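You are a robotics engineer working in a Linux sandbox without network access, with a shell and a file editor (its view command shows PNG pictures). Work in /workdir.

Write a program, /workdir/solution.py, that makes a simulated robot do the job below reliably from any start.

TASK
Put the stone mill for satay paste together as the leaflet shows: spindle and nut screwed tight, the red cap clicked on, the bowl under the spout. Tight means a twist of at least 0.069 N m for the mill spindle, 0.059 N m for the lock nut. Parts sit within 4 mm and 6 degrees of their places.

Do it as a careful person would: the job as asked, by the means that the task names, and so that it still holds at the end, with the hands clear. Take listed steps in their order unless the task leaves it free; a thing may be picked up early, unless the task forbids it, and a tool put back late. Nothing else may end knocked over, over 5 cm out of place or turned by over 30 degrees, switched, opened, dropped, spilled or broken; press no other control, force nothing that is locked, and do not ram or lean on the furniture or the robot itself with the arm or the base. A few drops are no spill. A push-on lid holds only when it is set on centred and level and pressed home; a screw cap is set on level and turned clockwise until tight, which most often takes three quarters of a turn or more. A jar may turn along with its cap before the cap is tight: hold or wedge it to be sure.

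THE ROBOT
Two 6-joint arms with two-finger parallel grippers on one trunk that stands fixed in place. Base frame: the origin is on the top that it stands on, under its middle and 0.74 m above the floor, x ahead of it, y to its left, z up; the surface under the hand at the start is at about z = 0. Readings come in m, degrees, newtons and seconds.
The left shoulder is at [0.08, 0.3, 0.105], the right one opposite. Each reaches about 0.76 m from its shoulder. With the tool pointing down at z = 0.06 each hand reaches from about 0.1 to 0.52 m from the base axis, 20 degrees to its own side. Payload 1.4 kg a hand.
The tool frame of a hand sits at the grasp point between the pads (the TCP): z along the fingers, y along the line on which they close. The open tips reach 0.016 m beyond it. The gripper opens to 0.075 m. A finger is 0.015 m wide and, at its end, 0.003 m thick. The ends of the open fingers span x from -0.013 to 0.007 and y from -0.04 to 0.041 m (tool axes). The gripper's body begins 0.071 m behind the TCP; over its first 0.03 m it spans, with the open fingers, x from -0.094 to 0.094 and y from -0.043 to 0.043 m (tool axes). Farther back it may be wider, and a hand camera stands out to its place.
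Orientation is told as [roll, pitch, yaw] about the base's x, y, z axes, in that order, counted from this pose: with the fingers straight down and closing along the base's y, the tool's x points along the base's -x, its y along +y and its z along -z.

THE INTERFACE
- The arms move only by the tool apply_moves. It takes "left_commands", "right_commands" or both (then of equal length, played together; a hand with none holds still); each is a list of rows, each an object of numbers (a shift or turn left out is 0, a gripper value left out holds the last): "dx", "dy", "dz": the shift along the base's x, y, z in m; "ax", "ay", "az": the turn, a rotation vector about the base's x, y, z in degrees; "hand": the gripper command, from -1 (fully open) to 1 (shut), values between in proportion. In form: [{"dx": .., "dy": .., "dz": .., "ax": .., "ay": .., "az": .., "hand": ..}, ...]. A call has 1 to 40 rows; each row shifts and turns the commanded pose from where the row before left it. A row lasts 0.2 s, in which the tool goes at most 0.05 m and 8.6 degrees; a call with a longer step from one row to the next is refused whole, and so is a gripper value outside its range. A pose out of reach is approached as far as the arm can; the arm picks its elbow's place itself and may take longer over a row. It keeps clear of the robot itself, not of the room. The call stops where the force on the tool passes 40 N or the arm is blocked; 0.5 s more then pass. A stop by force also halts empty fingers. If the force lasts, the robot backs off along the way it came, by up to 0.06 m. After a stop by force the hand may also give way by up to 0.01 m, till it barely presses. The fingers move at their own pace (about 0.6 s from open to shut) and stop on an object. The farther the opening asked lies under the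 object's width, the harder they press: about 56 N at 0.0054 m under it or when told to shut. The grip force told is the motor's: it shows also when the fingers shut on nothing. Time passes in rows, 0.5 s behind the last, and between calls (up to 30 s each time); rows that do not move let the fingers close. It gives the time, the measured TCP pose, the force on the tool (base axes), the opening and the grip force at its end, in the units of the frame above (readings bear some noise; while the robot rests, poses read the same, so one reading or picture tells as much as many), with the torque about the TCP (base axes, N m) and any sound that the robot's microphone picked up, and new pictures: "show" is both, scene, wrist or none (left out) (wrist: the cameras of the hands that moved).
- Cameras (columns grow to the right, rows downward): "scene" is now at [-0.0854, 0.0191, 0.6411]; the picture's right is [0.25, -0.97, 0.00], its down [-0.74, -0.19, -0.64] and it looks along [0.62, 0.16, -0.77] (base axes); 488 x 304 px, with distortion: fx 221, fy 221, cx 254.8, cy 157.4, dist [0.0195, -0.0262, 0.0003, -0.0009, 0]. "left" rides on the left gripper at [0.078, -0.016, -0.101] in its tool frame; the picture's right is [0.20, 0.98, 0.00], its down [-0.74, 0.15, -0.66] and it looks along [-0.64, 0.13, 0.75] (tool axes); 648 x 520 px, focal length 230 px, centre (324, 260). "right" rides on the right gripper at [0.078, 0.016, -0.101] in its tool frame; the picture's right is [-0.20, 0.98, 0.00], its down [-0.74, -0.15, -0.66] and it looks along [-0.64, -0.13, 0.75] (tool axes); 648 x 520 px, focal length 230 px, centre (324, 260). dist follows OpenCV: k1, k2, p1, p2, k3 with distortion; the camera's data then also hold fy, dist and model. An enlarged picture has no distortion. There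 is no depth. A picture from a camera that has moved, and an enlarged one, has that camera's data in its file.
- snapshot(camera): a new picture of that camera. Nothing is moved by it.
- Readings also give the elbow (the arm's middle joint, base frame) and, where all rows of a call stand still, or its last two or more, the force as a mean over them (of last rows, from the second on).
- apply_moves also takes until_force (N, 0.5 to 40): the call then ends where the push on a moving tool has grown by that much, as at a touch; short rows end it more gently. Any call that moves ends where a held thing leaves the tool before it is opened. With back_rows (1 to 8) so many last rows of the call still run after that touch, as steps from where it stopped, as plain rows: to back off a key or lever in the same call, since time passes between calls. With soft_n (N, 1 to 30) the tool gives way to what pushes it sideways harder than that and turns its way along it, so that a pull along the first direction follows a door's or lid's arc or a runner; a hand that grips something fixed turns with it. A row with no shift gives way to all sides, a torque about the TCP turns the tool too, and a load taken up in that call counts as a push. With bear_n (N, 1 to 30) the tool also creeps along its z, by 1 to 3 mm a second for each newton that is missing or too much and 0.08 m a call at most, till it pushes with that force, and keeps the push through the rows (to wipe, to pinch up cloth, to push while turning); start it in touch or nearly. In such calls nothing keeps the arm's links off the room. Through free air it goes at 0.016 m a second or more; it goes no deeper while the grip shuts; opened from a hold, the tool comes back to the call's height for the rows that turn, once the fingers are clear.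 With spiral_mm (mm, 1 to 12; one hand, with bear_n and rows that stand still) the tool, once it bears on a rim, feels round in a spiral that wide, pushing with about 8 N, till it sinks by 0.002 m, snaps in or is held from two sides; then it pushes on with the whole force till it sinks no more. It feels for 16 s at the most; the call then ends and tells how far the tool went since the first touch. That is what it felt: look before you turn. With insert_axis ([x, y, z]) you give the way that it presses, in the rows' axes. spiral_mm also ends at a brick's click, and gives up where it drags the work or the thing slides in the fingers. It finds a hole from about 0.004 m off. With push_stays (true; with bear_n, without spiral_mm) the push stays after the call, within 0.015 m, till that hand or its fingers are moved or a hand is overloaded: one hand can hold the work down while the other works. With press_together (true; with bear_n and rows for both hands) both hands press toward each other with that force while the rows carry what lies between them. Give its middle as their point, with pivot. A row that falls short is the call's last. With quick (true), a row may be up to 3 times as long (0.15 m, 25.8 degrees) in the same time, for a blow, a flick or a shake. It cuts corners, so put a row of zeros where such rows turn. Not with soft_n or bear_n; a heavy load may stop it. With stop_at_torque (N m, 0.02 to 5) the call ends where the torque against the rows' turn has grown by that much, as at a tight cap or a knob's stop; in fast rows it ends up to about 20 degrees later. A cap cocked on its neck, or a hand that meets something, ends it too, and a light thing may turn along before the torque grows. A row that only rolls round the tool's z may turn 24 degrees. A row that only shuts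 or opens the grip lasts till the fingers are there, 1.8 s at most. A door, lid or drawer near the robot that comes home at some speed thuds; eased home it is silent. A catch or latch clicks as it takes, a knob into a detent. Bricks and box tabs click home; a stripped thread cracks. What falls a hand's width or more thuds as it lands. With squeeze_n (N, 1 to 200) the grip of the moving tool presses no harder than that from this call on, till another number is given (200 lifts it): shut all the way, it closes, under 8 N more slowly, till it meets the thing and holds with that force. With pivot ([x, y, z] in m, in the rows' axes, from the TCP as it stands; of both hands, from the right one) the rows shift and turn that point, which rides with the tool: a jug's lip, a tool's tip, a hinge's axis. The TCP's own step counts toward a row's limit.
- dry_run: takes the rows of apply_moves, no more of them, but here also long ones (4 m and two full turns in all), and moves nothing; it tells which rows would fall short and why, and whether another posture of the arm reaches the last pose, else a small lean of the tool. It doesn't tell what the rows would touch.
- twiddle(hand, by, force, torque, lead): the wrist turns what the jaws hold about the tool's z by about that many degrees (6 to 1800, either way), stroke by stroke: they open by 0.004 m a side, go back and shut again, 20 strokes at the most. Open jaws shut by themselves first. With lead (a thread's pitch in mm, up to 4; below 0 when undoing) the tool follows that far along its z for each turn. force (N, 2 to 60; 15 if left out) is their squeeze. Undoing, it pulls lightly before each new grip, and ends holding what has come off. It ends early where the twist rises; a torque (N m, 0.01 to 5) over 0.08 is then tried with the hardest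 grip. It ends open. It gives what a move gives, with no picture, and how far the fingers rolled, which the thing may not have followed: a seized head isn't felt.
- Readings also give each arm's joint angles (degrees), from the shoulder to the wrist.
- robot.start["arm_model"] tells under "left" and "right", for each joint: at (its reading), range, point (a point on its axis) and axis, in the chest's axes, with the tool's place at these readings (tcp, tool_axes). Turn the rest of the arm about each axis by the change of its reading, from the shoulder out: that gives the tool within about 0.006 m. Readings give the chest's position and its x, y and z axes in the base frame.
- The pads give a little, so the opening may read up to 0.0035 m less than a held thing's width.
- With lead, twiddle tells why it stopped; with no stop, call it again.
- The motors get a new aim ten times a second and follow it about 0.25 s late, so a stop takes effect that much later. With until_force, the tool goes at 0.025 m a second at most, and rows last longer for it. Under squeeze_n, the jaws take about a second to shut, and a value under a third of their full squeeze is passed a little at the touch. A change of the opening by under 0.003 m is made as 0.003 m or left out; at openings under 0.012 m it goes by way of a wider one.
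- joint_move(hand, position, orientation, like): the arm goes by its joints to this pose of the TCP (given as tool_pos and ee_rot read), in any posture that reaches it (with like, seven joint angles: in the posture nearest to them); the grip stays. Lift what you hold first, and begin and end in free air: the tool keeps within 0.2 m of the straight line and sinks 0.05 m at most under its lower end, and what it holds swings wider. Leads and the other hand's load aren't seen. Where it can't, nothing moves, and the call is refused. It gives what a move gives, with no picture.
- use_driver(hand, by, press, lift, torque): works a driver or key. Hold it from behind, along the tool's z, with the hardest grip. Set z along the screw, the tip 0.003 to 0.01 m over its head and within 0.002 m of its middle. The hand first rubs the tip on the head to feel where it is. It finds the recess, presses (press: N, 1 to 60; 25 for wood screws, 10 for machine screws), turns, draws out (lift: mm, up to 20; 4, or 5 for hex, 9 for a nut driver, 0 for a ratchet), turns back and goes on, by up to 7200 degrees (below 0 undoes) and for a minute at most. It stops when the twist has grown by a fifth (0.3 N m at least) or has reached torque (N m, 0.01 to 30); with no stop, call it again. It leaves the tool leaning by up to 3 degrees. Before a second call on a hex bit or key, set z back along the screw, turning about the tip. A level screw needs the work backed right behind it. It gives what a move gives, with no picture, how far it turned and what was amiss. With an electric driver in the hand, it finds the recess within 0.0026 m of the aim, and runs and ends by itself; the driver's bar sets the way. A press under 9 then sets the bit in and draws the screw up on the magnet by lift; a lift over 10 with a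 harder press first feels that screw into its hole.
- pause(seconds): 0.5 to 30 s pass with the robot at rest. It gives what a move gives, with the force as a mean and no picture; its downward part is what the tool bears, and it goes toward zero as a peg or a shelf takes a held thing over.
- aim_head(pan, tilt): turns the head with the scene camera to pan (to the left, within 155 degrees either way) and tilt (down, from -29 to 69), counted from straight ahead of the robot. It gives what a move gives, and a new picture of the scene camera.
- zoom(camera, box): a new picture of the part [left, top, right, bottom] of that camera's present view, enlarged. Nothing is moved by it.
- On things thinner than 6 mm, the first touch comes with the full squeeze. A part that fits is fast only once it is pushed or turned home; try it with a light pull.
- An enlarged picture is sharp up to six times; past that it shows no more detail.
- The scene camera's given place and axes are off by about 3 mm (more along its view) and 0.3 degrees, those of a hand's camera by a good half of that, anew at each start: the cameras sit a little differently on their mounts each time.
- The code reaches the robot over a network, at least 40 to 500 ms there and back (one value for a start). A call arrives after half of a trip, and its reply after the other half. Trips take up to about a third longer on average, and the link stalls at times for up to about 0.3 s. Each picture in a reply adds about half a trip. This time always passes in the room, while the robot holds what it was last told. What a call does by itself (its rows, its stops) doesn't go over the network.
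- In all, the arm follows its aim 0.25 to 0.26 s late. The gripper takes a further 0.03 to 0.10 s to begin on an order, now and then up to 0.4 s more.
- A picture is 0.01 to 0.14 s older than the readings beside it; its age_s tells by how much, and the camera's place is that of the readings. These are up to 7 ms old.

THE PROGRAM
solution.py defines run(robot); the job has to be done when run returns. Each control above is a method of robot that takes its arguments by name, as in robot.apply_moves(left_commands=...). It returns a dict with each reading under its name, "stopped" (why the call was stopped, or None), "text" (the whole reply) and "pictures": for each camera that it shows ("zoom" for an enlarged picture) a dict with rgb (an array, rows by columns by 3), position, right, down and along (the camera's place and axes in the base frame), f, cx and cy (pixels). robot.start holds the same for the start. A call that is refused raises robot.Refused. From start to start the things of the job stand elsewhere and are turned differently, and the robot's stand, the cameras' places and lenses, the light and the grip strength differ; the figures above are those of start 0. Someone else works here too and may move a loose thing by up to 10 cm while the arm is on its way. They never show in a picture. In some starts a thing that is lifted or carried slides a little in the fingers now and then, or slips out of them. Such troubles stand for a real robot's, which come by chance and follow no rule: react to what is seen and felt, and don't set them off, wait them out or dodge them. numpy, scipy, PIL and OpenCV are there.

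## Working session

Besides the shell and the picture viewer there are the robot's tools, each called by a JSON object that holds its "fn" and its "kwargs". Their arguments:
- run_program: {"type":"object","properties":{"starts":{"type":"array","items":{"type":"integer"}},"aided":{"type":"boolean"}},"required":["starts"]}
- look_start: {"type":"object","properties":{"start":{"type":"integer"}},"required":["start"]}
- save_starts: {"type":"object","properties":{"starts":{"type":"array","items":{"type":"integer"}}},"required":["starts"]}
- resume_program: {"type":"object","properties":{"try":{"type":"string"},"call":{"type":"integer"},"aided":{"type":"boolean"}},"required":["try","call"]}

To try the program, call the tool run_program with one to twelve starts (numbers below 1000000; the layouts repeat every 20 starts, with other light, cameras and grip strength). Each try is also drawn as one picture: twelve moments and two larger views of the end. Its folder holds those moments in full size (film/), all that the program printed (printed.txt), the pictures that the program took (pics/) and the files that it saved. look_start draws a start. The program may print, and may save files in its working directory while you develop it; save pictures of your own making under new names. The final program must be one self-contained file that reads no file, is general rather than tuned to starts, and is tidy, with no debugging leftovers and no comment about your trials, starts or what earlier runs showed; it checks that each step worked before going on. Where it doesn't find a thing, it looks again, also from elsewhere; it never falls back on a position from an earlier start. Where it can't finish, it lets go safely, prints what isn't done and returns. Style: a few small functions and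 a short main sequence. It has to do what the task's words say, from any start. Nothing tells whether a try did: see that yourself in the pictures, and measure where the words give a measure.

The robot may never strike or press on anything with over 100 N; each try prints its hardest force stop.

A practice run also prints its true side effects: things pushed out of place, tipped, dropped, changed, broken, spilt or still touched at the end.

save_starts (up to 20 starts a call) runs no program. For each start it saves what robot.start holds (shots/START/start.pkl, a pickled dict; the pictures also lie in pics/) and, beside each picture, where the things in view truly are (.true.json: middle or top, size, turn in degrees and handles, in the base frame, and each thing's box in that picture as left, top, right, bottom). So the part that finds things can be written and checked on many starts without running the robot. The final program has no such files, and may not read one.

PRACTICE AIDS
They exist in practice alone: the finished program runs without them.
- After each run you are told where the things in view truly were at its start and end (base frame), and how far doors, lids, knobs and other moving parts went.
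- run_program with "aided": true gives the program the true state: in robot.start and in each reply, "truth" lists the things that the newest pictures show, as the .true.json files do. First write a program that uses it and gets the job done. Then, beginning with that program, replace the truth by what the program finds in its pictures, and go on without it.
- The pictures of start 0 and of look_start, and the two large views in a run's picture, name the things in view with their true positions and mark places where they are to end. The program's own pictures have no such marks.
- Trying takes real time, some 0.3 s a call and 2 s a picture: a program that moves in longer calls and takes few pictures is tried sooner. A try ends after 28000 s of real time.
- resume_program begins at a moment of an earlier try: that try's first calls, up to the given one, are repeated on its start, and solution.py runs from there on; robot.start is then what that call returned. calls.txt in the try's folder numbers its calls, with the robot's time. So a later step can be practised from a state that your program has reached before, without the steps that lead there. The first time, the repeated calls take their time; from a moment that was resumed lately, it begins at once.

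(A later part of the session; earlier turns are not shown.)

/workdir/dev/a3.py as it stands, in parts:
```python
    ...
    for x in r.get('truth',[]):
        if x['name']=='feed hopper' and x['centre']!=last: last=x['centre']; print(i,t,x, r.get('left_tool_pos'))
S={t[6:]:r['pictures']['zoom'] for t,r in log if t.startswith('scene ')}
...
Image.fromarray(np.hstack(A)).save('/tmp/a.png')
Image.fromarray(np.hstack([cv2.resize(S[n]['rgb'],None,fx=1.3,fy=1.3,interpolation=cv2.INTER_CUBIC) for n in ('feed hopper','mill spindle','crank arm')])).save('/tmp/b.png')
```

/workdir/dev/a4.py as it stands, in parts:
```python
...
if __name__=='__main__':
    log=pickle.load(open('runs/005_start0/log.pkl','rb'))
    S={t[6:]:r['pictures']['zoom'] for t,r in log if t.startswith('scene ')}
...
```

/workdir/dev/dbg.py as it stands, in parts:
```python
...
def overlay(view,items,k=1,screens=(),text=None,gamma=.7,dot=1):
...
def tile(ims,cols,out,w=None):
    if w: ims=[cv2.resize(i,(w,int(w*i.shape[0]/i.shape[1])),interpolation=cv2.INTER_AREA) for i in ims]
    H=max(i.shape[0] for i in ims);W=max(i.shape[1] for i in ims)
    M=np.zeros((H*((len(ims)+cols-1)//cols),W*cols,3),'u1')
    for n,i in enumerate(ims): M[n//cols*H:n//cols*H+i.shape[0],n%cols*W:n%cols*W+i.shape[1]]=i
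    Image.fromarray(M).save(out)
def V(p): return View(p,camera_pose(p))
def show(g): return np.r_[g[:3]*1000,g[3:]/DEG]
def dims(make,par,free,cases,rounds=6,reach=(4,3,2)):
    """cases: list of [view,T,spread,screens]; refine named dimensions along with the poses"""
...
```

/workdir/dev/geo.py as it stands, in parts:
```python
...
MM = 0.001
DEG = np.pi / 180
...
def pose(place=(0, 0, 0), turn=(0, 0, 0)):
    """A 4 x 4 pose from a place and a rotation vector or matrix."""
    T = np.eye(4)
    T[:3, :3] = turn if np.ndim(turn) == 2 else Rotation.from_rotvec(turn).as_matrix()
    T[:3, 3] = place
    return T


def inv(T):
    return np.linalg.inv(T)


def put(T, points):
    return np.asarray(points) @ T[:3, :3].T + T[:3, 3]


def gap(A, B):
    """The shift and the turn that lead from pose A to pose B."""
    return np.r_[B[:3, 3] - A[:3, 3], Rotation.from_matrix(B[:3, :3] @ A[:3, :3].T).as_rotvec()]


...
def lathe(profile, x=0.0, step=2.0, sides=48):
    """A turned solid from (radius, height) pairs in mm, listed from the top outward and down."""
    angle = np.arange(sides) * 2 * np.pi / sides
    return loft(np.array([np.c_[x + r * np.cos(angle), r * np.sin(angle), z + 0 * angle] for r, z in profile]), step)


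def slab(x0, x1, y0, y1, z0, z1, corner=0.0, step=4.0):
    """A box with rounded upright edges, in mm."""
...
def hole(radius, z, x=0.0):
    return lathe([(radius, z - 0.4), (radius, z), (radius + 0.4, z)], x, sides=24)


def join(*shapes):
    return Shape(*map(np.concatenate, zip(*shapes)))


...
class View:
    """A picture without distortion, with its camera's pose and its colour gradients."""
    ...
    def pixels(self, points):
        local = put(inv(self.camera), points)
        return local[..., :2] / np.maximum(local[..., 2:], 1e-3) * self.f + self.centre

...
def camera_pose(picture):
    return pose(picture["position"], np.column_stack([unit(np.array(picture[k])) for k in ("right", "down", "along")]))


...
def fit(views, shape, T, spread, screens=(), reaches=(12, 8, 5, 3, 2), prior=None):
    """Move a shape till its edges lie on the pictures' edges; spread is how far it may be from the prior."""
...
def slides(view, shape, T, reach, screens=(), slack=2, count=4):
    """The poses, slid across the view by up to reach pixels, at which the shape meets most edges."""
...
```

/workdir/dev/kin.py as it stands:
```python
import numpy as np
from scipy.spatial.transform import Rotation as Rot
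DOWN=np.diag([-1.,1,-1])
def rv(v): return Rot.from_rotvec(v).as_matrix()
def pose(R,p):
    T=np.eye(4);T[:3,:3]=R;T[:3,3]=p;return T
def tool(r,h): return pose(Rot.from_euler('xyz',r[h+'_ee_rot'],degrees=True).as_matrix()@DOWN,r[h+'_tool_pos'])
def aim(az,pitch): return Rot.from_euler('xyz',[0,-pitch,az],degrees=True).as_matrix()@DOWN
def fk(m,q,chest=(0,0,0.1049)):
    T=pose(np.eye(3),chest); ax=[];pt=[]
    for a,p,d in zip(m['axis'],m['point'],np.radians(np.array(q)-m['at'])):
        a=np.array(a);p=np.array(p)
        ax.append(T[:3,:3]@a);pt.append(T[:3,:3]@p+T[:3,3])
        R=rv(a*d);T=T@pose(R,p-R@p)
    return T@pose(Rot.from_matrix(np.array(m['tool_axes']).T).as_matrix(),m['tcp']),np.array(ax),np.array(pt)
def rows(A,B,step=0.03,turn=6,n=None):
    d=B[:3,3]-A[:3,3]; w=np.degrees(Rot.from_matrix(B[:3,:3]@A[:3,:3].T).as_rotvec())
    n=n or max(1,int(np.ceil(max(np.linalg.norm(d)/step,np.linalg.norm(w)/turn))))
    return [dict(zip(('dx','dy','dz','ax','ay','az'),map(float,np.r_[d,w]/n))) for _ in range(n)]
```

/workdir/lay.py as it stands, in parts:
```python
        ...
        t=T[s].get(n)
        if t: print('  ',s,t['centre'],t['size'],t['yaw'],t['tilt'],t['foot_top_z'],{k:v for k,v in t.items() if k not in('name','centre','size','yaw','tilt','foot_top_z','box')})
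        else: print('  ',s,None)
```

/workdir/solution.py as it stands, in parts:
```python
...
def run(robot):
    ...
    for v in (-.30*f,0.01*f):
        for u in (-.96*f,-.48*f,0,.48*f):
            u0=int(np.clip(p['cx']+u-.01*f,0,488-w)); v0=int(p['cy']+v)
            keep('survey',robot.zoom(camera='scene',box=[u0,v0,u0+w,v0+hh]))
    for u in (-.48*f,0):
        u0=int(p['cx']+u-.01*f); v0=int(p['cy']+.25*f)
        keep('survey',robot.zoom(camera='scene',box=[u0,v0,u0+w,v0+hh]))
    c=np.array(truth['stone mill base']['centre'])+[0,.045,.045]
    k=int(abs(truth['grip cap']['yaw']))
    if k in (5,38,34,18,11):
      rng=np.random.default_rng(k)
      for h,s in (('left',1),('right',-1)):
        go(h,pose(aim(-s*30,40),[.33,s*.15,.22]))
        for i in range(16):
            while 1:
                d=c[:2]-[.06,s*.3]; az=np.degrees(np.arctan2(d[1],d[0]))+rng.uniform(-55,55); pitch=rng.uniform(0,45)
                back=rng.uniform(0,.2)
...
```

View /tmp/a.png

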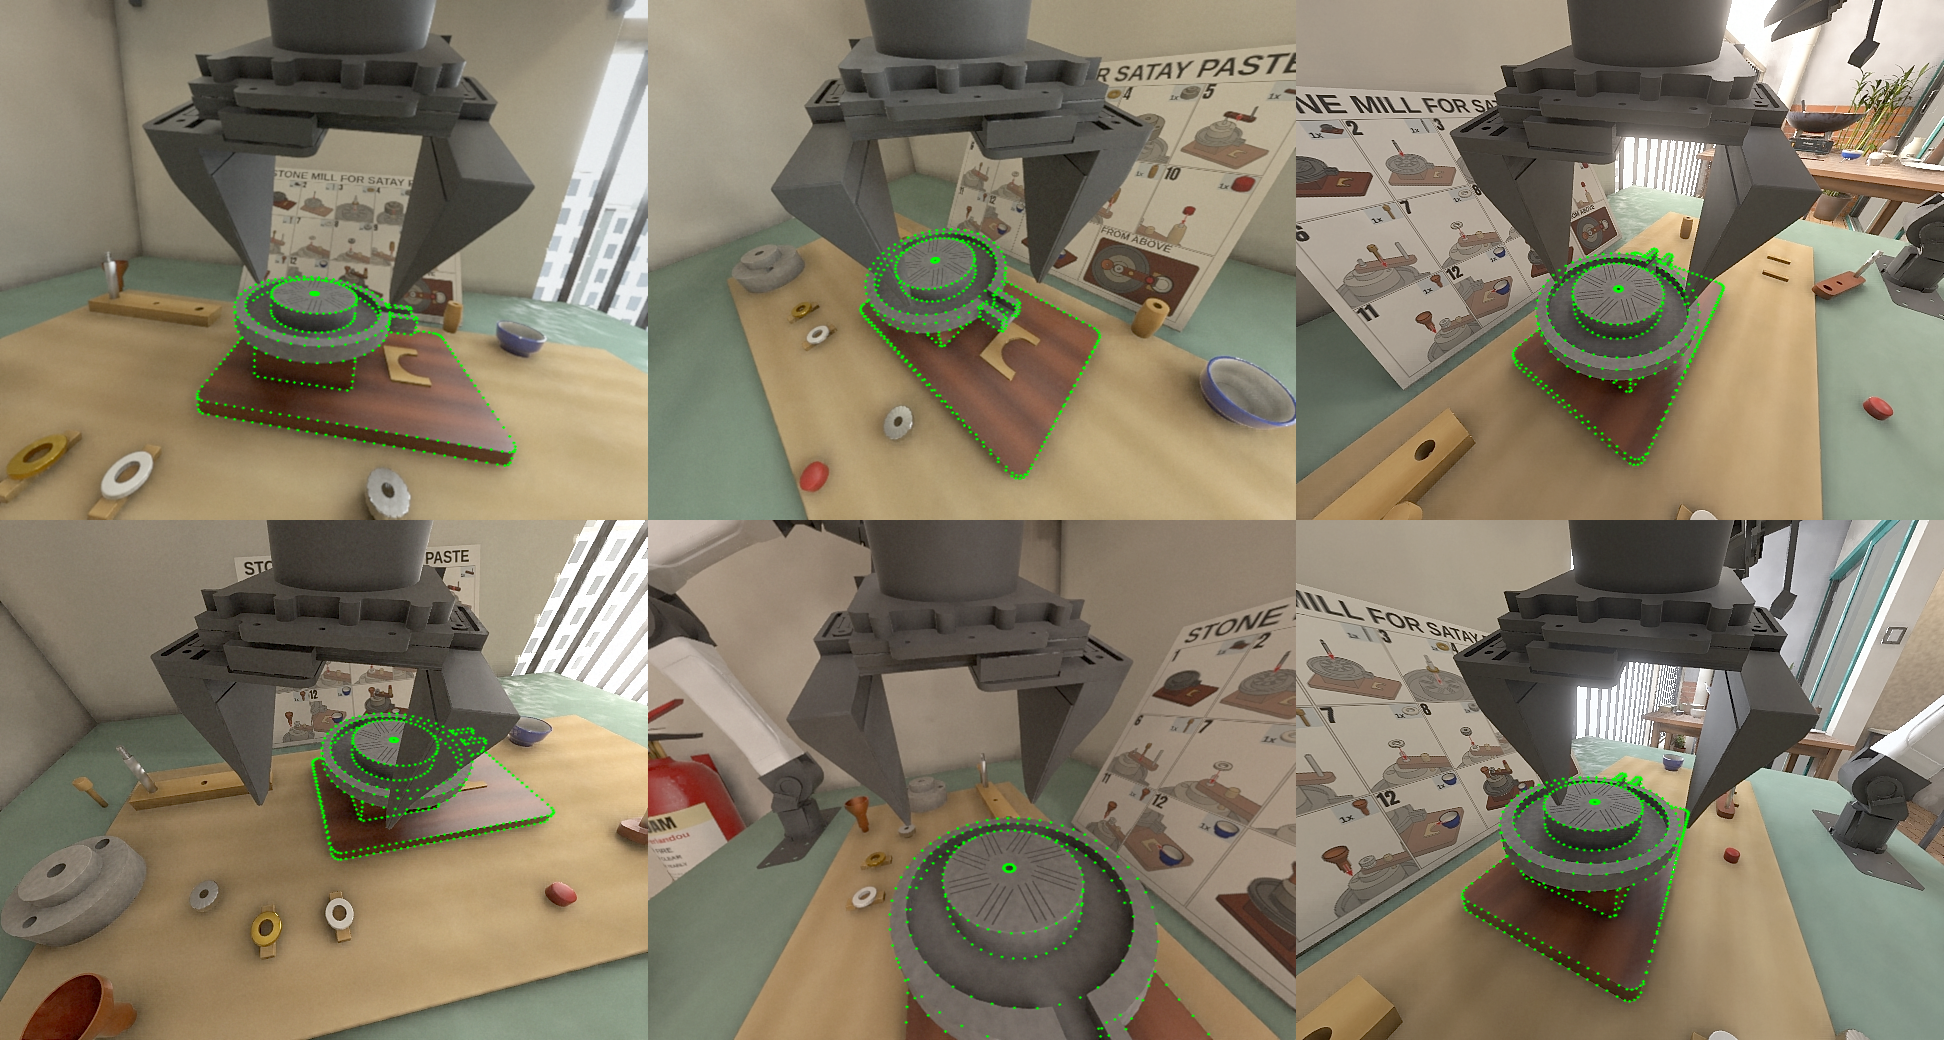

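```bash
cd /workdir; cat > dev/a6.py <<'EOF'
from dbg import *
import kin
out=pickle.load(open('dev/calib.pkl','rb'))
J6=[0,1,3,4,5,6]
from collections import defaultdict
G=defaultdict(list)
for s,h,T0,r,m,F,cam in out:
    Tr=kin.tool(r,h); Tt=T0@inv(F.pose)@Tr
    q=np.array(r[h+'_joint angles']); _,ax,pt=kin.fk(m,q)
    J=np.c_[np.cross(ax,Tr[:3,3]-pt),ax][J6].T
    g=gap(Tr,Tt); d=np.linalg.solve(J,g)/DEG
    G[s,h].append((q[J6],d,g,F.score))
for k,L in G.items():
    D=np.array([l[1] for l in L]); g=np.array([show(l[2]) for l in L])
    print(k,'mean',D.mean(0),'sd',D.std(0),'| pose',g.mean(0).round(1),g.std(0).round(1))
for k in [(0,'left'),(1,'right')]:
    prev=None
    for q,d,g,sc in G[k]:
        print(q.round(0),d, '' if prev is None else np.sign(q-prev).astype(int)); prev=q
EOF
python3 dev/a6.py
```

```text
(0, 'left') mean [-0.77  2.51 -1.85  2.32  0.3   0.82] sd [0.71 0.48 1.18 0.81 0.38 0.66] | pose [ 3.1  4.2 -7.5  1.9  2.4  1.6] [2.4 3.2 1.8 0.6 0.7 0.3]
(0, 'right') mean [-1.17  1.02 -0.24  0.91 -2.23  0.54] sd [0.31 0.21 0.47 0.4  0.18 0.23] | pose [-0.7 -1.8 -5.9  0.4  2.8 -0.9] [2.  1.4 1.4 0.4 0.1 0.6]
(1, 'left') mean [ 0.97 -1.48  1.35 -1.23  1.55  0.27] sd [0.41 0.26 0.32 0.45 0.29 0.34] | pose [-1.7 -0.7  2.2  0.6 -1.9 -0.2] [1.4 1.3 0.7 0.3 0.1 0.2]
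(1, 'right') mean [-1.9   0.93  0.19  2.35 -2.59  1.95] sd [0.23 1.46 2.72 2.   0.35 0.4 ] | pose [ -0.9 -11.1 -11.5  -0.8   4.4  -2.5] [2.8 1.3 5.  0.7 1.1 0.9]
(2, 'left') mean [-0.57  2.58 -2.84  3.96  1.15 -3.94] sd [1.07 1.62 2.29 1.8  0.71 2.67] | pose [ 4.2  9.3 -5.   4.4  0.8 -2.5] [5.9 3.6 3.4 1.  0.5 1.6]
(2, 'right') mean [-0.25 -0.33  0.33  1.   -0.45 -0.55] sd [0.53 0.2  0.37 0.23 0.27 0.49] | pose [-3.7 -4.1 -0.5 -0.4  0.8  0.4] [1.9 1.6 1.7 0.4 0.1 0.2]
(6, 'left') mean [-0.3  -0.47  0.36  0.03 -0.76 -1.2 ] sd [0.15 0.2  0.34 0.19 0.11 0.22] | pose [-0.9  1.7  0.9 -0.3 -0.  -1. ] [1.  1.1 0.7 0.3 0.3 0.2]
(6, 'right') mean [-0.17 -0.52  0.7   0.28 -0.01  1.43] sd [0.27 0.2  0.36 0.27 0.16 0.29] | pose [-3.3 -2.5 -1.1  0.2  0.7 -1.4] [0.8 1.1 1.3 0.2 0.3 0.3]
[ 60.  10.  87.  61. 119.  50.] [-1.57  1.65 -0.51  1.53 -0.03 -0.14] 
[ 26. -22. 119.  41.  77. -14.] [-0.16  2.71 -1.38  1.71  0.43  1.15] [-1 -1  1 -1 -1 -1]
[40. 16. 80. 82. 91. 21.] [-1.09  2.49 -1.93  2.45  0.67  0.97] [ 1  1 -1  1  1  1]
[ 38.   6.  98.  38. 102.  15.] [-0.92  2.59 -2.    2.31 -0.39  0.29] [-1 -1  1 -1  1 -1]
[ 24.   8.  87.  75.  80. -42.] [ 0.1   2.35 -1.87  2.11  0.73  1.78] [-1  1 -1  1 -1 -1]
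[ 26.  34.  48.  77.  53. -57.] [-0.06  3.5  -4.88  4.28  0.64  1.65] [ 1  1 -1  1 -1 -1]
[ 29. -18. 113.  44.  77. -15.] [-0.51  2.66 -1.44  1.89  0.33  0.96] [ 1 -1  1 -1  1  1]
[43. 33. 47. 81. 99. 24.] [-0.91  3.37 -3.9   3.7   0.34  0.82] [ 1  1 -1  1  1  1]
[51. -0. 89. 76. 98. 27.] [-1.51  2.18 -1.07  2.15  0.24  0.32] [ 1 -1  1 -1 -1  1]
[ 20.  -1.  94.  59.  74. -27.] [-0.08  2.53 -1.81  2.06  0.46  1.43] [-1 -1  1 -1 -1 -1]
[ 43.   0. 101.  35.  92.   2.] [-1.02  2.59 -1.72  2.39 -0.11  0.44] [ 1  1  1 -1  1  1]
[ 53. -34. 127.  49. 110.  23.] [-1.94  2.1  -0.26  0.93 -0.49 -0.3 ] [ 1 -1  1  1  1  1]
[ 30.  22.  71.  70.  73. -45.] [-0.04  2.91 -3.15  3.23  0.64  1.5 ] [-1  1 -1  1 -1 -1]
[ 53.  28.  61.  84. 100.  55.] [-1.34  2.22 -1.63  2.67  0.41  0.53] [ 1  1 -1  1  1  1]
[ 19. -21. 115.  51.  67. -29.] [ 0.37  2.55 -1.37  1.61  0.8   1.71] [-1 -1  1 -1 -1 -1]
[ 56.  12.  76.  84. 103.  56.] [-1.72  1.75 -0.67  2.04  0.18  0.05] [ 1  1 -1  1  1  1]
[ 57.   9.  90.  50. 106.  25.] [-2.17  0.44  0.83  1.84 -2.94  1.76] 
[ 68.   5. 101.  42. 120.  38.] [-2.03 -0.31  2.47  0.45 -2.66  1.33] [ 1 -1  1 -1  1  1]
[ 52.  -6. 110.  44.  91.   2.] [-2.42  0.35  0.66  2.21 -3.14  1.42] [-1 -1  1  1 -1 -1]
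[ 46.   5. 100.  43.  81. -14.] [-2.14  0.85 -0.03  2.72 -2.92  1.61] [-1  1 -1 -1 -1 -1]
[52. 38. 47. 85. 96. 29.] [-2.04  1.15 -0.32  2.51 -2.35  2.2 ] [ 1  1 -1  1  1  1]
[ 62.  14.  84.  51. 106.  24.] [-2.07  0.23  1.36  1.67 -2.89  1.87] [ 1 -1  1 -1  1 -1]
[ 69.  33.  58.  74. 122.  64.] [-1.92 -0.1   2.57  0.72 -2.42  2.04] [ 1  1 -1  1  1  1]
[ 62.  49.  34.  76. 128.  59.] [-1.75 -1.23  4.85 -1.08 -2.72  1.62] [-1  1 -1  1  1 -1]
[ 62.  17.  88.  37. 113.  27.] [-1.85  0.28  1.64  1.02 -2.98  1.53] [-1 -1  1 -1 -1 -1]
[ 38.  26.  64.  73.  79. -34.] [-1.77  1.29 -1.07  2.99 -2.38  2.2 ] [-1  1 -1  1 -1 -1]
[ 36.  49.  22.  82.  55. -52.] [-1.53  5.16 -6.35  7.76 -2.41  2.22] [-1  1 -1  1 -1 -1]
[46. 45. 35. 65. 85. -7.] [-1.84  1.31 -0.66  2.79 -2.77  2.05] [ 1 -1  1 -1  1  1]
[49. 32. 58. 70. 88. -6.] [-2.    1.26 -0.5   2.74 -2.46  2.04] [ 1 -1  1  1  1  1]
[ 34.  45.  34.  85.  68. -54.] [-1.7   3.03 -4.54  4.96 -2.39  2.22] [-1  1 -1  1 -1 -1]
[59. 24. 70. 84. 91. 35.] [-1.66  1.74 -1.45  3.89 -1.71  3.04] [ 1 -1  1 -1  1  1]
[ 77.  29.  65.  70. 124.  61.] [-1.56 -0.54  3.49  0.33 -2.26  2.07] [ 1  1 -1 -1  1  1]
```

```bash
cd /workdir; cat > dev/a7.py <<'EOF'
from dbg import *
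import kin
out=pickle.load(open('dev/calib.pkl','rb'))
J6=[0,1,3,4,5,6]
from collections import defaultdict
G=defaultdict(list)
def cx(v): return np.cross(np.eye(3),v)
for s,h,T0,r,m,F,cam in out:
    Tr=kin.tool(r,h); Tt=T0@inv(F.pose)@Tr
    q=np.array(r[h+'_joint angles']); _,ax,pt=kin.fk(m,q)
    J=np.c_[np.cross(ax,Tr[:3,3]-pt),ax][J6].T
    R=Tr[:3,:3]; Z=np.zeros((3,3))
    tool=np.block([[R,Z],[Z,R]])
    b=Tr[:3,3]-pt[0]
    base=np.block([[np.eye(3),-cx(b)],[Z,np.eye(3)]])
    # gravity torque
    ms=[(1.5,(pt[1]+pt[3])/2,1),(1.0,(pt[3]+pt[4])/2,3),(.45,pt[5],4),(.35,pt[6],5),(.7,put(Tr,[-.044,0,-.1]),6)]
    tau=np.array([sum(np.cross(p-pt[j],[0,0,-9.8*w])@ax[j] for w,p,l in ms if l>=j) for j in J6])
    prev=G[s,h][-1]['q'] if G[s,h] else q
    G[s,h].append(dict(q=q,g=gap(Tr,Tt),J=J,tool=tool,base=base,tau=tau,sg=np.sign(q-prev)[J6],sc=F.score))
W=np.r_[[1000]*3,[1/DEG*3]*3]
def run(name,blocks,pr=False):
    res=[]
    for k,L in G.items():
        A=np.vstack([np.hstack([b(l) for b in blocks])*W[:,None] for l in L]); y=np.hstack([l['g']*W for l in L])
        x=np.linalg.solve(A.T@A+.1*np.eye(A.shape[1]),A.T@y); e=((y-A@x).reshape(-1,6)/W)
        res.append(e)
        if pr: print(k,x,np.array([show(z) for z in e]).std(0))
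    print(name,np.array([show(z) for z in np.vstack(res)]).std(0))
jo=lambda l:l['J']*DEG
tr=lambda l:l['tool'][:,3:]*DEG
tt=lambda l:l['tool'][:,:3]*MM
wt=lambda l:l['base'][:,:3]*MM
wr=lambda l:l['base'][:,3:]*DEG*.3
gr=lambda l:(l['J']*l['tau']*DEG)[:,1:]*[.1,.1,.5,.5,.5]
sg=lambda l:l['J']*l['sg']*DEG*.2
gs=lambda l:l['J']*np.sign(l['tau'].round(3))*DEG*.3
lin=lambda l:l['J']*np.radians(l['q'][J6]-[45,15,80,60,90,0])*DEG
run('jo',[jo]);run('tool',[tr,tt]);run('jo+tr',[jo,tr]);run('jo+tr+tt',[jo,tr,tt],1);run('+w',[jo,tr,tt,wt,wr])
run('+gr',[jo,tr,tt,gr]);run('+sg',[jo,tr,tt,sg]);run('+gs',[jo,tr,tt,gs]);run('+lin',[jo,tr,tt,lin]);run('all',[jo,tr,tt,gr,sg,wt])
EOF
python3 dev/a7.py
```

```text
jo [2.45 2.03 1.82 0.28 0.3  0.61]
tool [4.15 2.48 2.03 1.21 1.07 0.62]
jo+tr [2.42 2.   1.74 0.26 0.28 0.6 ]
(0, 'left') [-0.56  1.15  0.03  1.85  0.16  0.04 -0.21  0.07 -0.97 -6.03  1.12  1.79] [0.44 1.08 1.58 0.13 0.15 0.27]
(0, 'right') [-1.08  0.49  0.62  0.68 -2.03  0.6  -0.21 -0.01  0.06 -3.02  0.56  0.42] [0.72 0.71 0.98 0.11 0.09 0.19]
(1, 'left') [ 0.85 -1.    1.06 -1.35  1.11 -0.14 -0.51 -0.13 -0.17  1.54  0.23 -2.04] [0.4  0.63 1.07 0.18 0.1  0.13]
(1, 'right') [-1.54  1.35  0.1   2.58 -2.03  1.18 -0.59 -0.35  1.35 -0.84 -0.6  -1.88] [1.74 1.21 3.17 0.49 0.58 0.29]
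(2, 'left') [-0.55  1.38 -0.33  2.82  1.29 -1.99  0.1   0.06  1.9  -6.1   1.38 -1.41] [4.81 2.22 2.01 0.28 0.36 1.6 ]
(2, 'right') [-0.25  0.37  0.22  0.37 -0.62 -0.27  0.14 -0.1  -0.27  3.   -0.36 -4.46] [0.46 0.65 0.94 0.14 0.14 0.16]
(6, 'left') [-0.17 -0.24  0.56 -0.28 -0.85 -1.02 -0.18 -0.11  0.07  0.11  1.36 -2.33] [0.45 0.71 0.57 0.12 0.09 0.19]
(6, 'right') [-0.19 -0.17  0.75 -0.16 -0.22  0.67  0.19  0.01  0.73  1.03  0.19 -2.69] [0.62 0.68 1.12 0.14 0.09 0.18]
jo+tr+tt [1.87 1.12 1.63 0.24 0.26 0.6 ]
+w [1.75 0.89 1.04 0.2  0.24 0.58]
+gr [1.85 1.11 1.42 0.23 0.25 0.6 ]
+sg [1.81 1.09 1.49 0.24 0.26 0.56]
+gs [1.86 1.08 1.63 0.24 0.26 0.6 ]
+lin [1.86 0.89 1.28 0.22 0.29 0.57]
all [1.67 0.84 1.26 0.2  0.22 0.57]
```

```bash
cd /workdir; cat >> dev/a7.py <<'EOF'
print()
def run(name,blocks,pr=False):
    res=[]
    for k,L in G.items():
        A=np.vstack([np.hstack([b(l) for b in blocks])*W[:,None] for l in L]); y=np.hstack([l['g']*W for l in L]); w=np.ones(len(y))
        for it in range(10):
            x=np.linalg.solve((A.T*w)@A+.1*np.eye(A.shape[1]),(A.T*w)@y); e=(y-A@x).reshape(-1,6)
            w=np.repeat(1/(1+(e**2).mean(1))**2,6)
        e=e/W; res.append(e)
        if pr:
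            print(k,x)
            for l,z in zip(L,e):
                if np.linalg.norm(z*W)>4: print('    ',l['q'][J6],show(z),round(l['sc'],2))
    print(name,1.48*np.median(np.abs([show(z) for z in np.vstack(res)]),0))
run('jo',[jo]);run('jo+tr+tt',[jo,tr,tt]);run('+w',[jo,tr,tt,wt],1)
run('+gr',[jo,tr,tt,gr,wt]);run('+sg',[jo,tr,tt,sg,wt]);run('+lin',[jo,tr,tt,lin,wt]);run('all',[jo,tr,tt,gr,sg,wt])
EOF
python3 dev/a7.py | tail -n +19
```

```text
jo [1.66 1.71 1.38 0.18 0.18 0.22]
jo+tr+tt [0.69 0.71 1.26 0.14 0.11 0.19]
(0, 'left') [-0.4   0.72  0.08  2.36  0.14  0.21 -0.31 -0.02 -0.95 -4.22  0.77  1.63  4.43 -1.4  -0.86]
(0, 'right') [-0.86  0.52  0.43  0.77 -2.02  0.8  -0.15  0.05  0.05 -2.93  0.9   0.53  1.11 -1.65 -0.58]
(1, 'left') [ 0.51 -0.45  0.42 -1.3   1.11 -0.43 -0.36 -0.11 -0.15  0.73  0.73 -1.28 -4.35 -0.7   0.07]
(1, 'right') [-1.37  0.76  1.05  1.66 -2.48  1.14  0.01 -0.1   1.35 -0.83 -0.25 -2.15  2.89 -1.93  0.63]
     [ 35.7  49.4  22.4  82.5  54.9 -51.8] [ -7.46  -1.77 -11.2   -1.95   2.3    0.02] 0.71
     [58.8 24.5 69.5 84.3 90.9 35.4] [-0.77  1.2   1.91 -1.03 -0.18 -0.87] 0.55
     [ 77.   28.8  64.7  69.5 123.8  60.7] [-1.25 -1.22 -4.48 -0.11 -0.2   0.08] 0.65
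(2, 'left') [ 0.23  0.68  0.42  2.85  1.52 -2.27  0.17  0.09  1.27 -1.56  1.15 -2.14  9.59 -2.02  1.51]
     [ 26.4  -3.7  94.2  74.4  71.1 -50.8] [-20.99  -7.35  -4.22  -1.11  -1.35   6.54] 0.59
(2, 'right') [-0.24  0.18  0.53  0.32 -0.54 -0.3   0.08 -0.11 -0.22  3.56 -0.28 -4.08  0.92  1.02  0.78]
(6, 'left') [-0.1  -0.19  0.49 -0.3  -0.83 -1.02 -0.18 -0.07  0.01  0.06  1.37 -1.98 -0.16  0.69  0.24]
(6, 'right') [-0.28  0.01  0.6  -0.2  -0.19  0.61  0.13  0.03  0.73  0.4  -0.01 -2.46 -1.67 -0.2   0.11]
+w [0.54 0.72 0.95 0.11 0.09 0.19]
+gr [0.5  0.62 0.74 0.12 0.1  0.2 ]
+sg [0.4  0.44 0.73 0.14 0.1  0.15]
+lin [0.5  0.67 0.77 0.11 0.11 0.19]
all [0.36 0.44 0.63 0.12 0.11 0.14]
```

```bash
cd /workdir; cat > dev/a8.py <<'EOF'
from dbg import *
log=pickle.load(open('runs/007_start0/log.pkl','rb'))
ims=[]
for t,r in log:
    if t.startswith('own') or t=='other':
        h='left' if t.startswith('own') else 'right'
        print(t,r['left_opening'])
        ims.append((255*(r['pictures'][h]['rgb'][::-1,::-1]/255)**.6).astype('u1'))
tile(ims,3,'/tmp/a.png')
EOF
python3 dev/a8.py
```

```text
own -1 0.0751
own 0 0.038
own 1 0.0
other 0.0
other 0.0
other 0.0749
```

View /tmp/a.png

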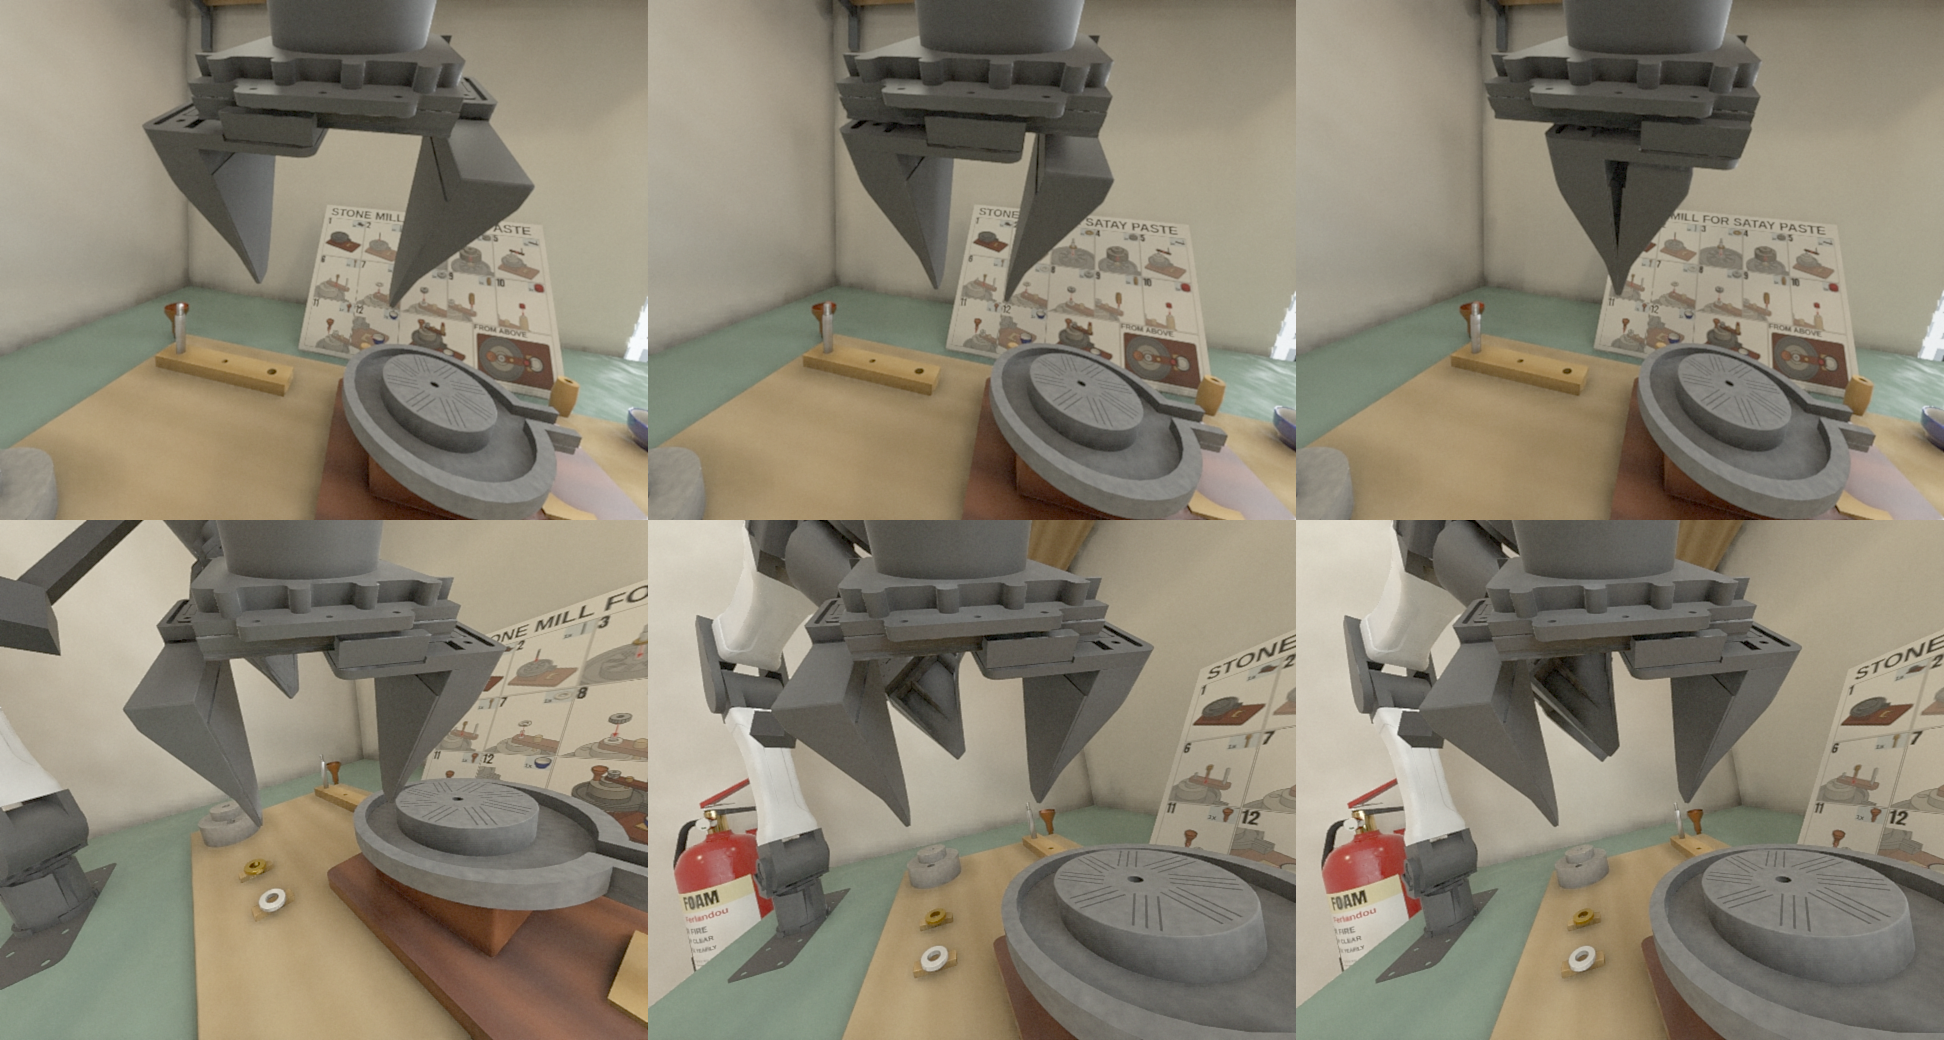

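```bash
cd /workdir; cat > dev/mill0.py <<'EOF'
from geo import *
MILL=join(lathe([(0,0),(47,0),(47,-19.7),(73,-19.7),(73,-8.9),(83.1,-8.9),(83,-24.2),(0,-24.2)],step=12),hole(3.9,0.01),
  slab(83,109,7.8,15,-26.5,-8.9,step=7),slab(83,109,-15,-7.8,-26.5,-8.9,step=7),slab(-49,49,-49,49,-76,-24,step=8),slab(-90,180,-85,85,-89.7,-76,11,step=8))
EOF
cat > dev/a9.py <<'EOF'
from dbg import *
import kin
from mill0 import MILL
log=pickle.load(open('runs/007_start0/log.pkl','rb'))
T0=pose([.414,.025,.099],[0,0,-90*DEG])
def corr(p):
    v=V(p); F=max([fit([v],MILL,T,[.02]*3+[.08]*3,reaches=(15,15,12,8,8,5,3,2)) for T in slides(v,MILL,T0,60,slack=3)],key=lambda f:f.score)
    return T0@inv(F.pose)
def rect(p,cam,T,y,k=4,xr=(-110,70),zr=(-130,30)):
    v=View(p,cam)
    X,Z=np.meshgrid(np.arange(*xr,1/k),np.arange(*zr,1/k))
    im=cv2.remap(p['rgb'],v.pixels(put(T,np.dstack([X,0*X+y,Z])*MM)).astype('f4'),None,cv2.INTER_CUBIC)
    im=(255*np.clip(im/170,0,1)**.7).astype('u1')
    for x in range(xr[0],xr[1],10):
        for z in range(zr[0],zr[1],10): cv2.circle(im,((x-xr[0])*k,(z-zr[0])*k),1 if x%50 or z%50 else 3,(0,255,255) if x or z else (255,0,0),-1)
    return im
own=[r for t,r in log if t.startswith('own')]; oth=[r for t,r in log if t=='other']
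TL=corr(own[2]['pictures']['left'])@kin.tool(own[2],'left')
p=oth[1]['pictures']['right']; ims=[rect(p,corr(p)@camera_pose(p),TL,-2)]
p=own[0]['pictures']['left']; ims.append(rect(p,camera_pose(p),kin.tool(own[0],'left'),38))
log5=pickle.load(open('runs/005_start0/log.pkl','rb'))
g=[r for t,r in log5 if t=='grip'][0]; p=[r for t,r in log5 if t=='gripper'][0]['pictures']['zoom']
TL=corr(g['pictures']['left'])@kin.tool(g,'left')
cam=pose([.0023,-.0004,.0015])@camera_pose(p)
ims.append(rect(p,cam,TL,-42,k=2,xr=(-150,130),zr=(-250,70)))
tile(ims,3,'/tmp/a.png')
EOF
python3 dev/a9.py
```

```text
(no output)
```

View /tmp/a.png

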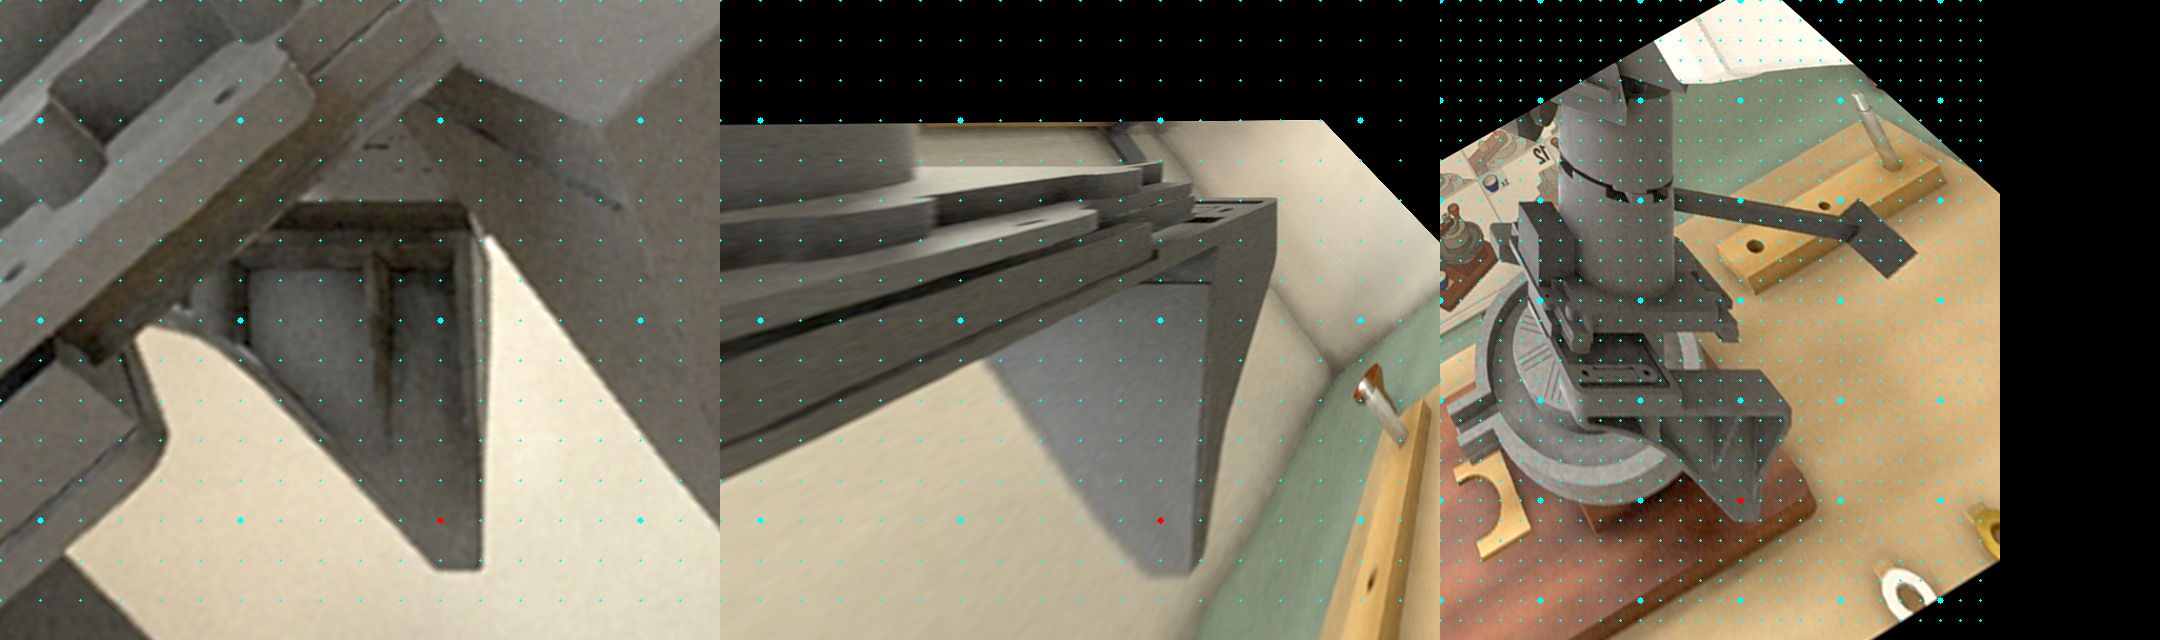

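```bash
cd /workdir; cat > dev/a10.py <<'EOF'
from dbg import *
import inspect,sys
def ring(ri=6.5,ro=13,h=5,c=.8): return lathe([(ri,h/2),(ri,h),(ro-c,h),(ro,h-c),(ro,c),(ro-c,0),(ri,0),(ri,h/2)])
def washer(ri=6.5,ro=12.5,h=4,c=.8): return ring(ri,ro,h,c)
def stone(ro=47,h1=30,rb=25,h=49,ri=6.5,xp=37,rp=4.7,xf=-36,rf=6.2,c=.5): return join(lathe([(0,h),(rb,h),(rb,h1),(ro,h1),(ro,0),(0,0)],step=7),hole(ri,h),hole(rp,h1,xp),hole(rf,h1,xf))
def crank(x0=-16,x1=106,w=14,t=11,cr=10,ri=6.5,xp=37,rp=4.7,xq=92,rq=4,h=69,c=1): return join(slab(x0,x1,-w,w,0,t,cr),hole(ri,t),hole(rp,t,xp),lathe([(0,h),(rq-c,h),(rq,h-c),(rq,t)],xq,step=3,sides=24))
def peg(r=8,h=53,z=37,rs=4,c=1.2,ct=1.5): return lathe([(0,h),(r-c,h),(r,h-c),(r,z+c),(r-c,z),(rs,z),(rs,ct),(rs-ct,0),(0,0)])
def nut(ri=4.2,ro=13.2,h=14,c=.8): return ring(ri,ro,h,c)
def grip(ri=4.5,re=10,ro=12,h=48,z1=14,c=1.2): return lathe([(ri,h/2),(ri,h),(re-c,h),(re,h-c),(ro,h-z1),(ro,z1),(re,c),(re-c,0),(ri,0),(ri,h/2)])
def cap(ro=9,h=14,z1=11,r2=7.5,z2=13,c=.7): return lathe([(0,h),(r2,z2),(ro,z1),(ro,c),(ro-c,0),(4,0),(4,8),(0,8)])
def hopper(ro=19,h=60,z3=54,r3=18.5,z2=34,r2=8,z1=13,r1=7.5,rs=5.5,zc=3,rc=4,ri=17.5): return lathe([(4,30),(ri,h),(ro,h),(r3,z3),(r2,z2),(r1,z1),(rs,z1),(rs,zc),(rc,0),(3,0),(3,20)])
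def bowl(ro=28,h=32,z2=20,r2=27,z1=9,r1=21.5,rf=18,zf=6,ri=26): return lathe([(0,7),(ri-6,10),(ri,h),(ro,h),(r2,z2),(r1,z1),(rf,zf),(rf,0),(0,0)],step=4)
def spindle(r=6,rt=4,z2=78,h=92,c=1,ct=1): return lathe([(0,h),(rt-ct,h),(rt,h-ct),(rt,z2),(r-c,z2),(r,z2-c),(r,18)],step=3)
P={'brass bearing ring':(ring,['ro']),'white washer':(washer,['ro']),'upper millstone':(stone,['ro','c']),'crank arm':(crank,['x1','c']),'drive peg':(peg,['h']),'lock nut':(nut,['h']),'crank grip':(grip,['h']),'grip cap':(cap,['ro']),'feed hopper':(hopper,['h']),'small blue bowl':(bowl,['ro']),'mill spindle':(spindle,['r','h'])}
log=pickle.load(open('runs/005_start0/log.pkl','rb'))
truth={}
for t,r in log[:12]:
    for x in r.get('truth',[]): truth[x['name']]=x
ims=[]
for n,(make,fixed) in P.items():
    par={k:p.default for k,p in inspect.signature(make).parameters.items()}; sh=make(**par); t=truth[n]
    T0=pose([*t['centre'][:2],t['foot_top_z'][0]],[0,0,t['yaw']*DEG]); cases=[]
    if n=='crank arm': T0=pose(t['centre'],Rotation.from_euler('xyz',[-17,0,95],degrees=True).as_matrix())@pose([-.045,0,-.0345])
    for tag,r in log:
        if tag in('scene '+n,'hand '+n):
            v=V(r['pictures']['zoom']); hand=tag[0]=='h'; T=T0
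            if hand and n=='feed hopper': continue
            sp=[.01]*3+[.04]*3 if hand else [.004]*3+[.004]*3
            if n in('crank arm','upper millstone'): sp=sp[:3]+([.2]*3 if n=='crank arm' else sp[3:5]+[.1])
            Ts=[T]+([T@pose(turn=[0,0,np.pi])] if n=='upper millstone' else [])+([pose(t['centre'],Rotation.from_euler('xyz',[17,0,95],degrees=True).as_matrix())@pose([-.045,0,-.0345])] if n=='crank arm' else [])
            F=max([fit([v],sh,X,sp,reaches=(20,20,15,12,8,8,5,3,2) if hand else (6,6,4,3,2)) for T in Ts for X in slides(v,sh,T,200 if hand else 25,slack=5 if hand else 1)],key=lambda f:f.score)
            cases.append([v,F.pose,sp,()])
    print(n)
    par=dims(make,par,[k for k in par if k not in fixed],cases,rounds=10,reach=(6,4,3))
    for c in cases[:2]:
        im=overlay(c[0],[(make(**par),c[1])],2 if c is cases[0] else 1,dot=1.3)
        px=c[0].pixels(put(c[1],make(**par).points))*(2 if c is cases[0] else 1)
        if c is not cases[0]: px=c[0].size-px
        m=(px.max(0)+px.min(0))/2; w=int((px.max(0)-px.min(0)).max()*1.12)
        ims.append(cv2.resize(cv2.getRectSubPix(im,(w,w),tuple(m)),(320,320),interpolation=cv2.INTER_CUBIC))
tile(ims,6,'/tmp/a.png')
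EOF
time python3 dev/a10.py
```

```text
brass bearing ring
ri=6.54(0.02), h=5.03(0.07), c=0.69(0.11)
scores [0.91 0.86 0.86]
white washer
ri=6.47(0.02), h=3.94(0.06), c=0.53(0.09)
scores [0.82 0.96 0.95]
upper millstone
h1=32.82(0.27), rb=25.83(0.03), h=48.59(0.30), ri=6.63(0.04), xp=37.94(0.08), rp=5.12(0.06), xf=-36.29(0.11), rf=5.31(0.08)
scores [0.71 0.71 0.73]
crank arm
x0=-16.01(0.11), w=14.00(1.83), t=4.18(0.51), cr=10.00(1.83), ri=6.51(0.04), xp=37.03(0.09), rp=4.38(0.05), xq=89.97(0.15), rq=4.02(0.04), h=61.38(0.79)
scores [0.88 0.88 0.82]
drive peg
r=8.03(0.09), z=36.95(1.40), rs=3.92(0.05), c=1.99(0.71), ct=2.17(0.81)
scores [0.35 0.8  0.61]
lock nut
ri=4.17(0.04), ro=13.16(0.10), c=0.96(0.09)
scores [0.73 0.69 0.65]
crank grip
ri=4.43(0.04), re=10.35(0.06), ro=12.06(0.07), z1=20.54(0.69), c=0.50(0.08)
scores [0.84 0.87 0.85]
grip cap
h=14.00(1.83), z1=11.56(0.63), r2=8.61(0.04), z2=12.59(0.61), c=0.01(0.63)
scores [0.78 0.69 0.69]
feed hopper
ro=18.01(0.09), z3=51.38(0.58), r3=18.55(0.21), z2=31.32(0.72), r2=7.99(0.30), z1=11.14(0.37), r1=7.62(0.22), rs=5.71(0.25), zc=2.84(1.53), rc=5.12(0.20), ri=18.00(0.09)
scores [0.97]
small blue bowl
h=31.93(0.13), z2=16.06(0.36), r2=26.41(0.10), z1=11.80(0.29), r1=24.47(0.19), rf=18.68(0.09), zf=5.19(0.19), ri=25.68(0.03)
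scores [0.69 0.74 0.75]
mill spindle
rt=2.97(0.05), z2=76.81(0.14), c=0.53(0.17), ct=-1.42(0.04)
scores [0.62 0.66 0.67]
real	0m8.369s
user	0m8.221s
sys	0m0.355s
```

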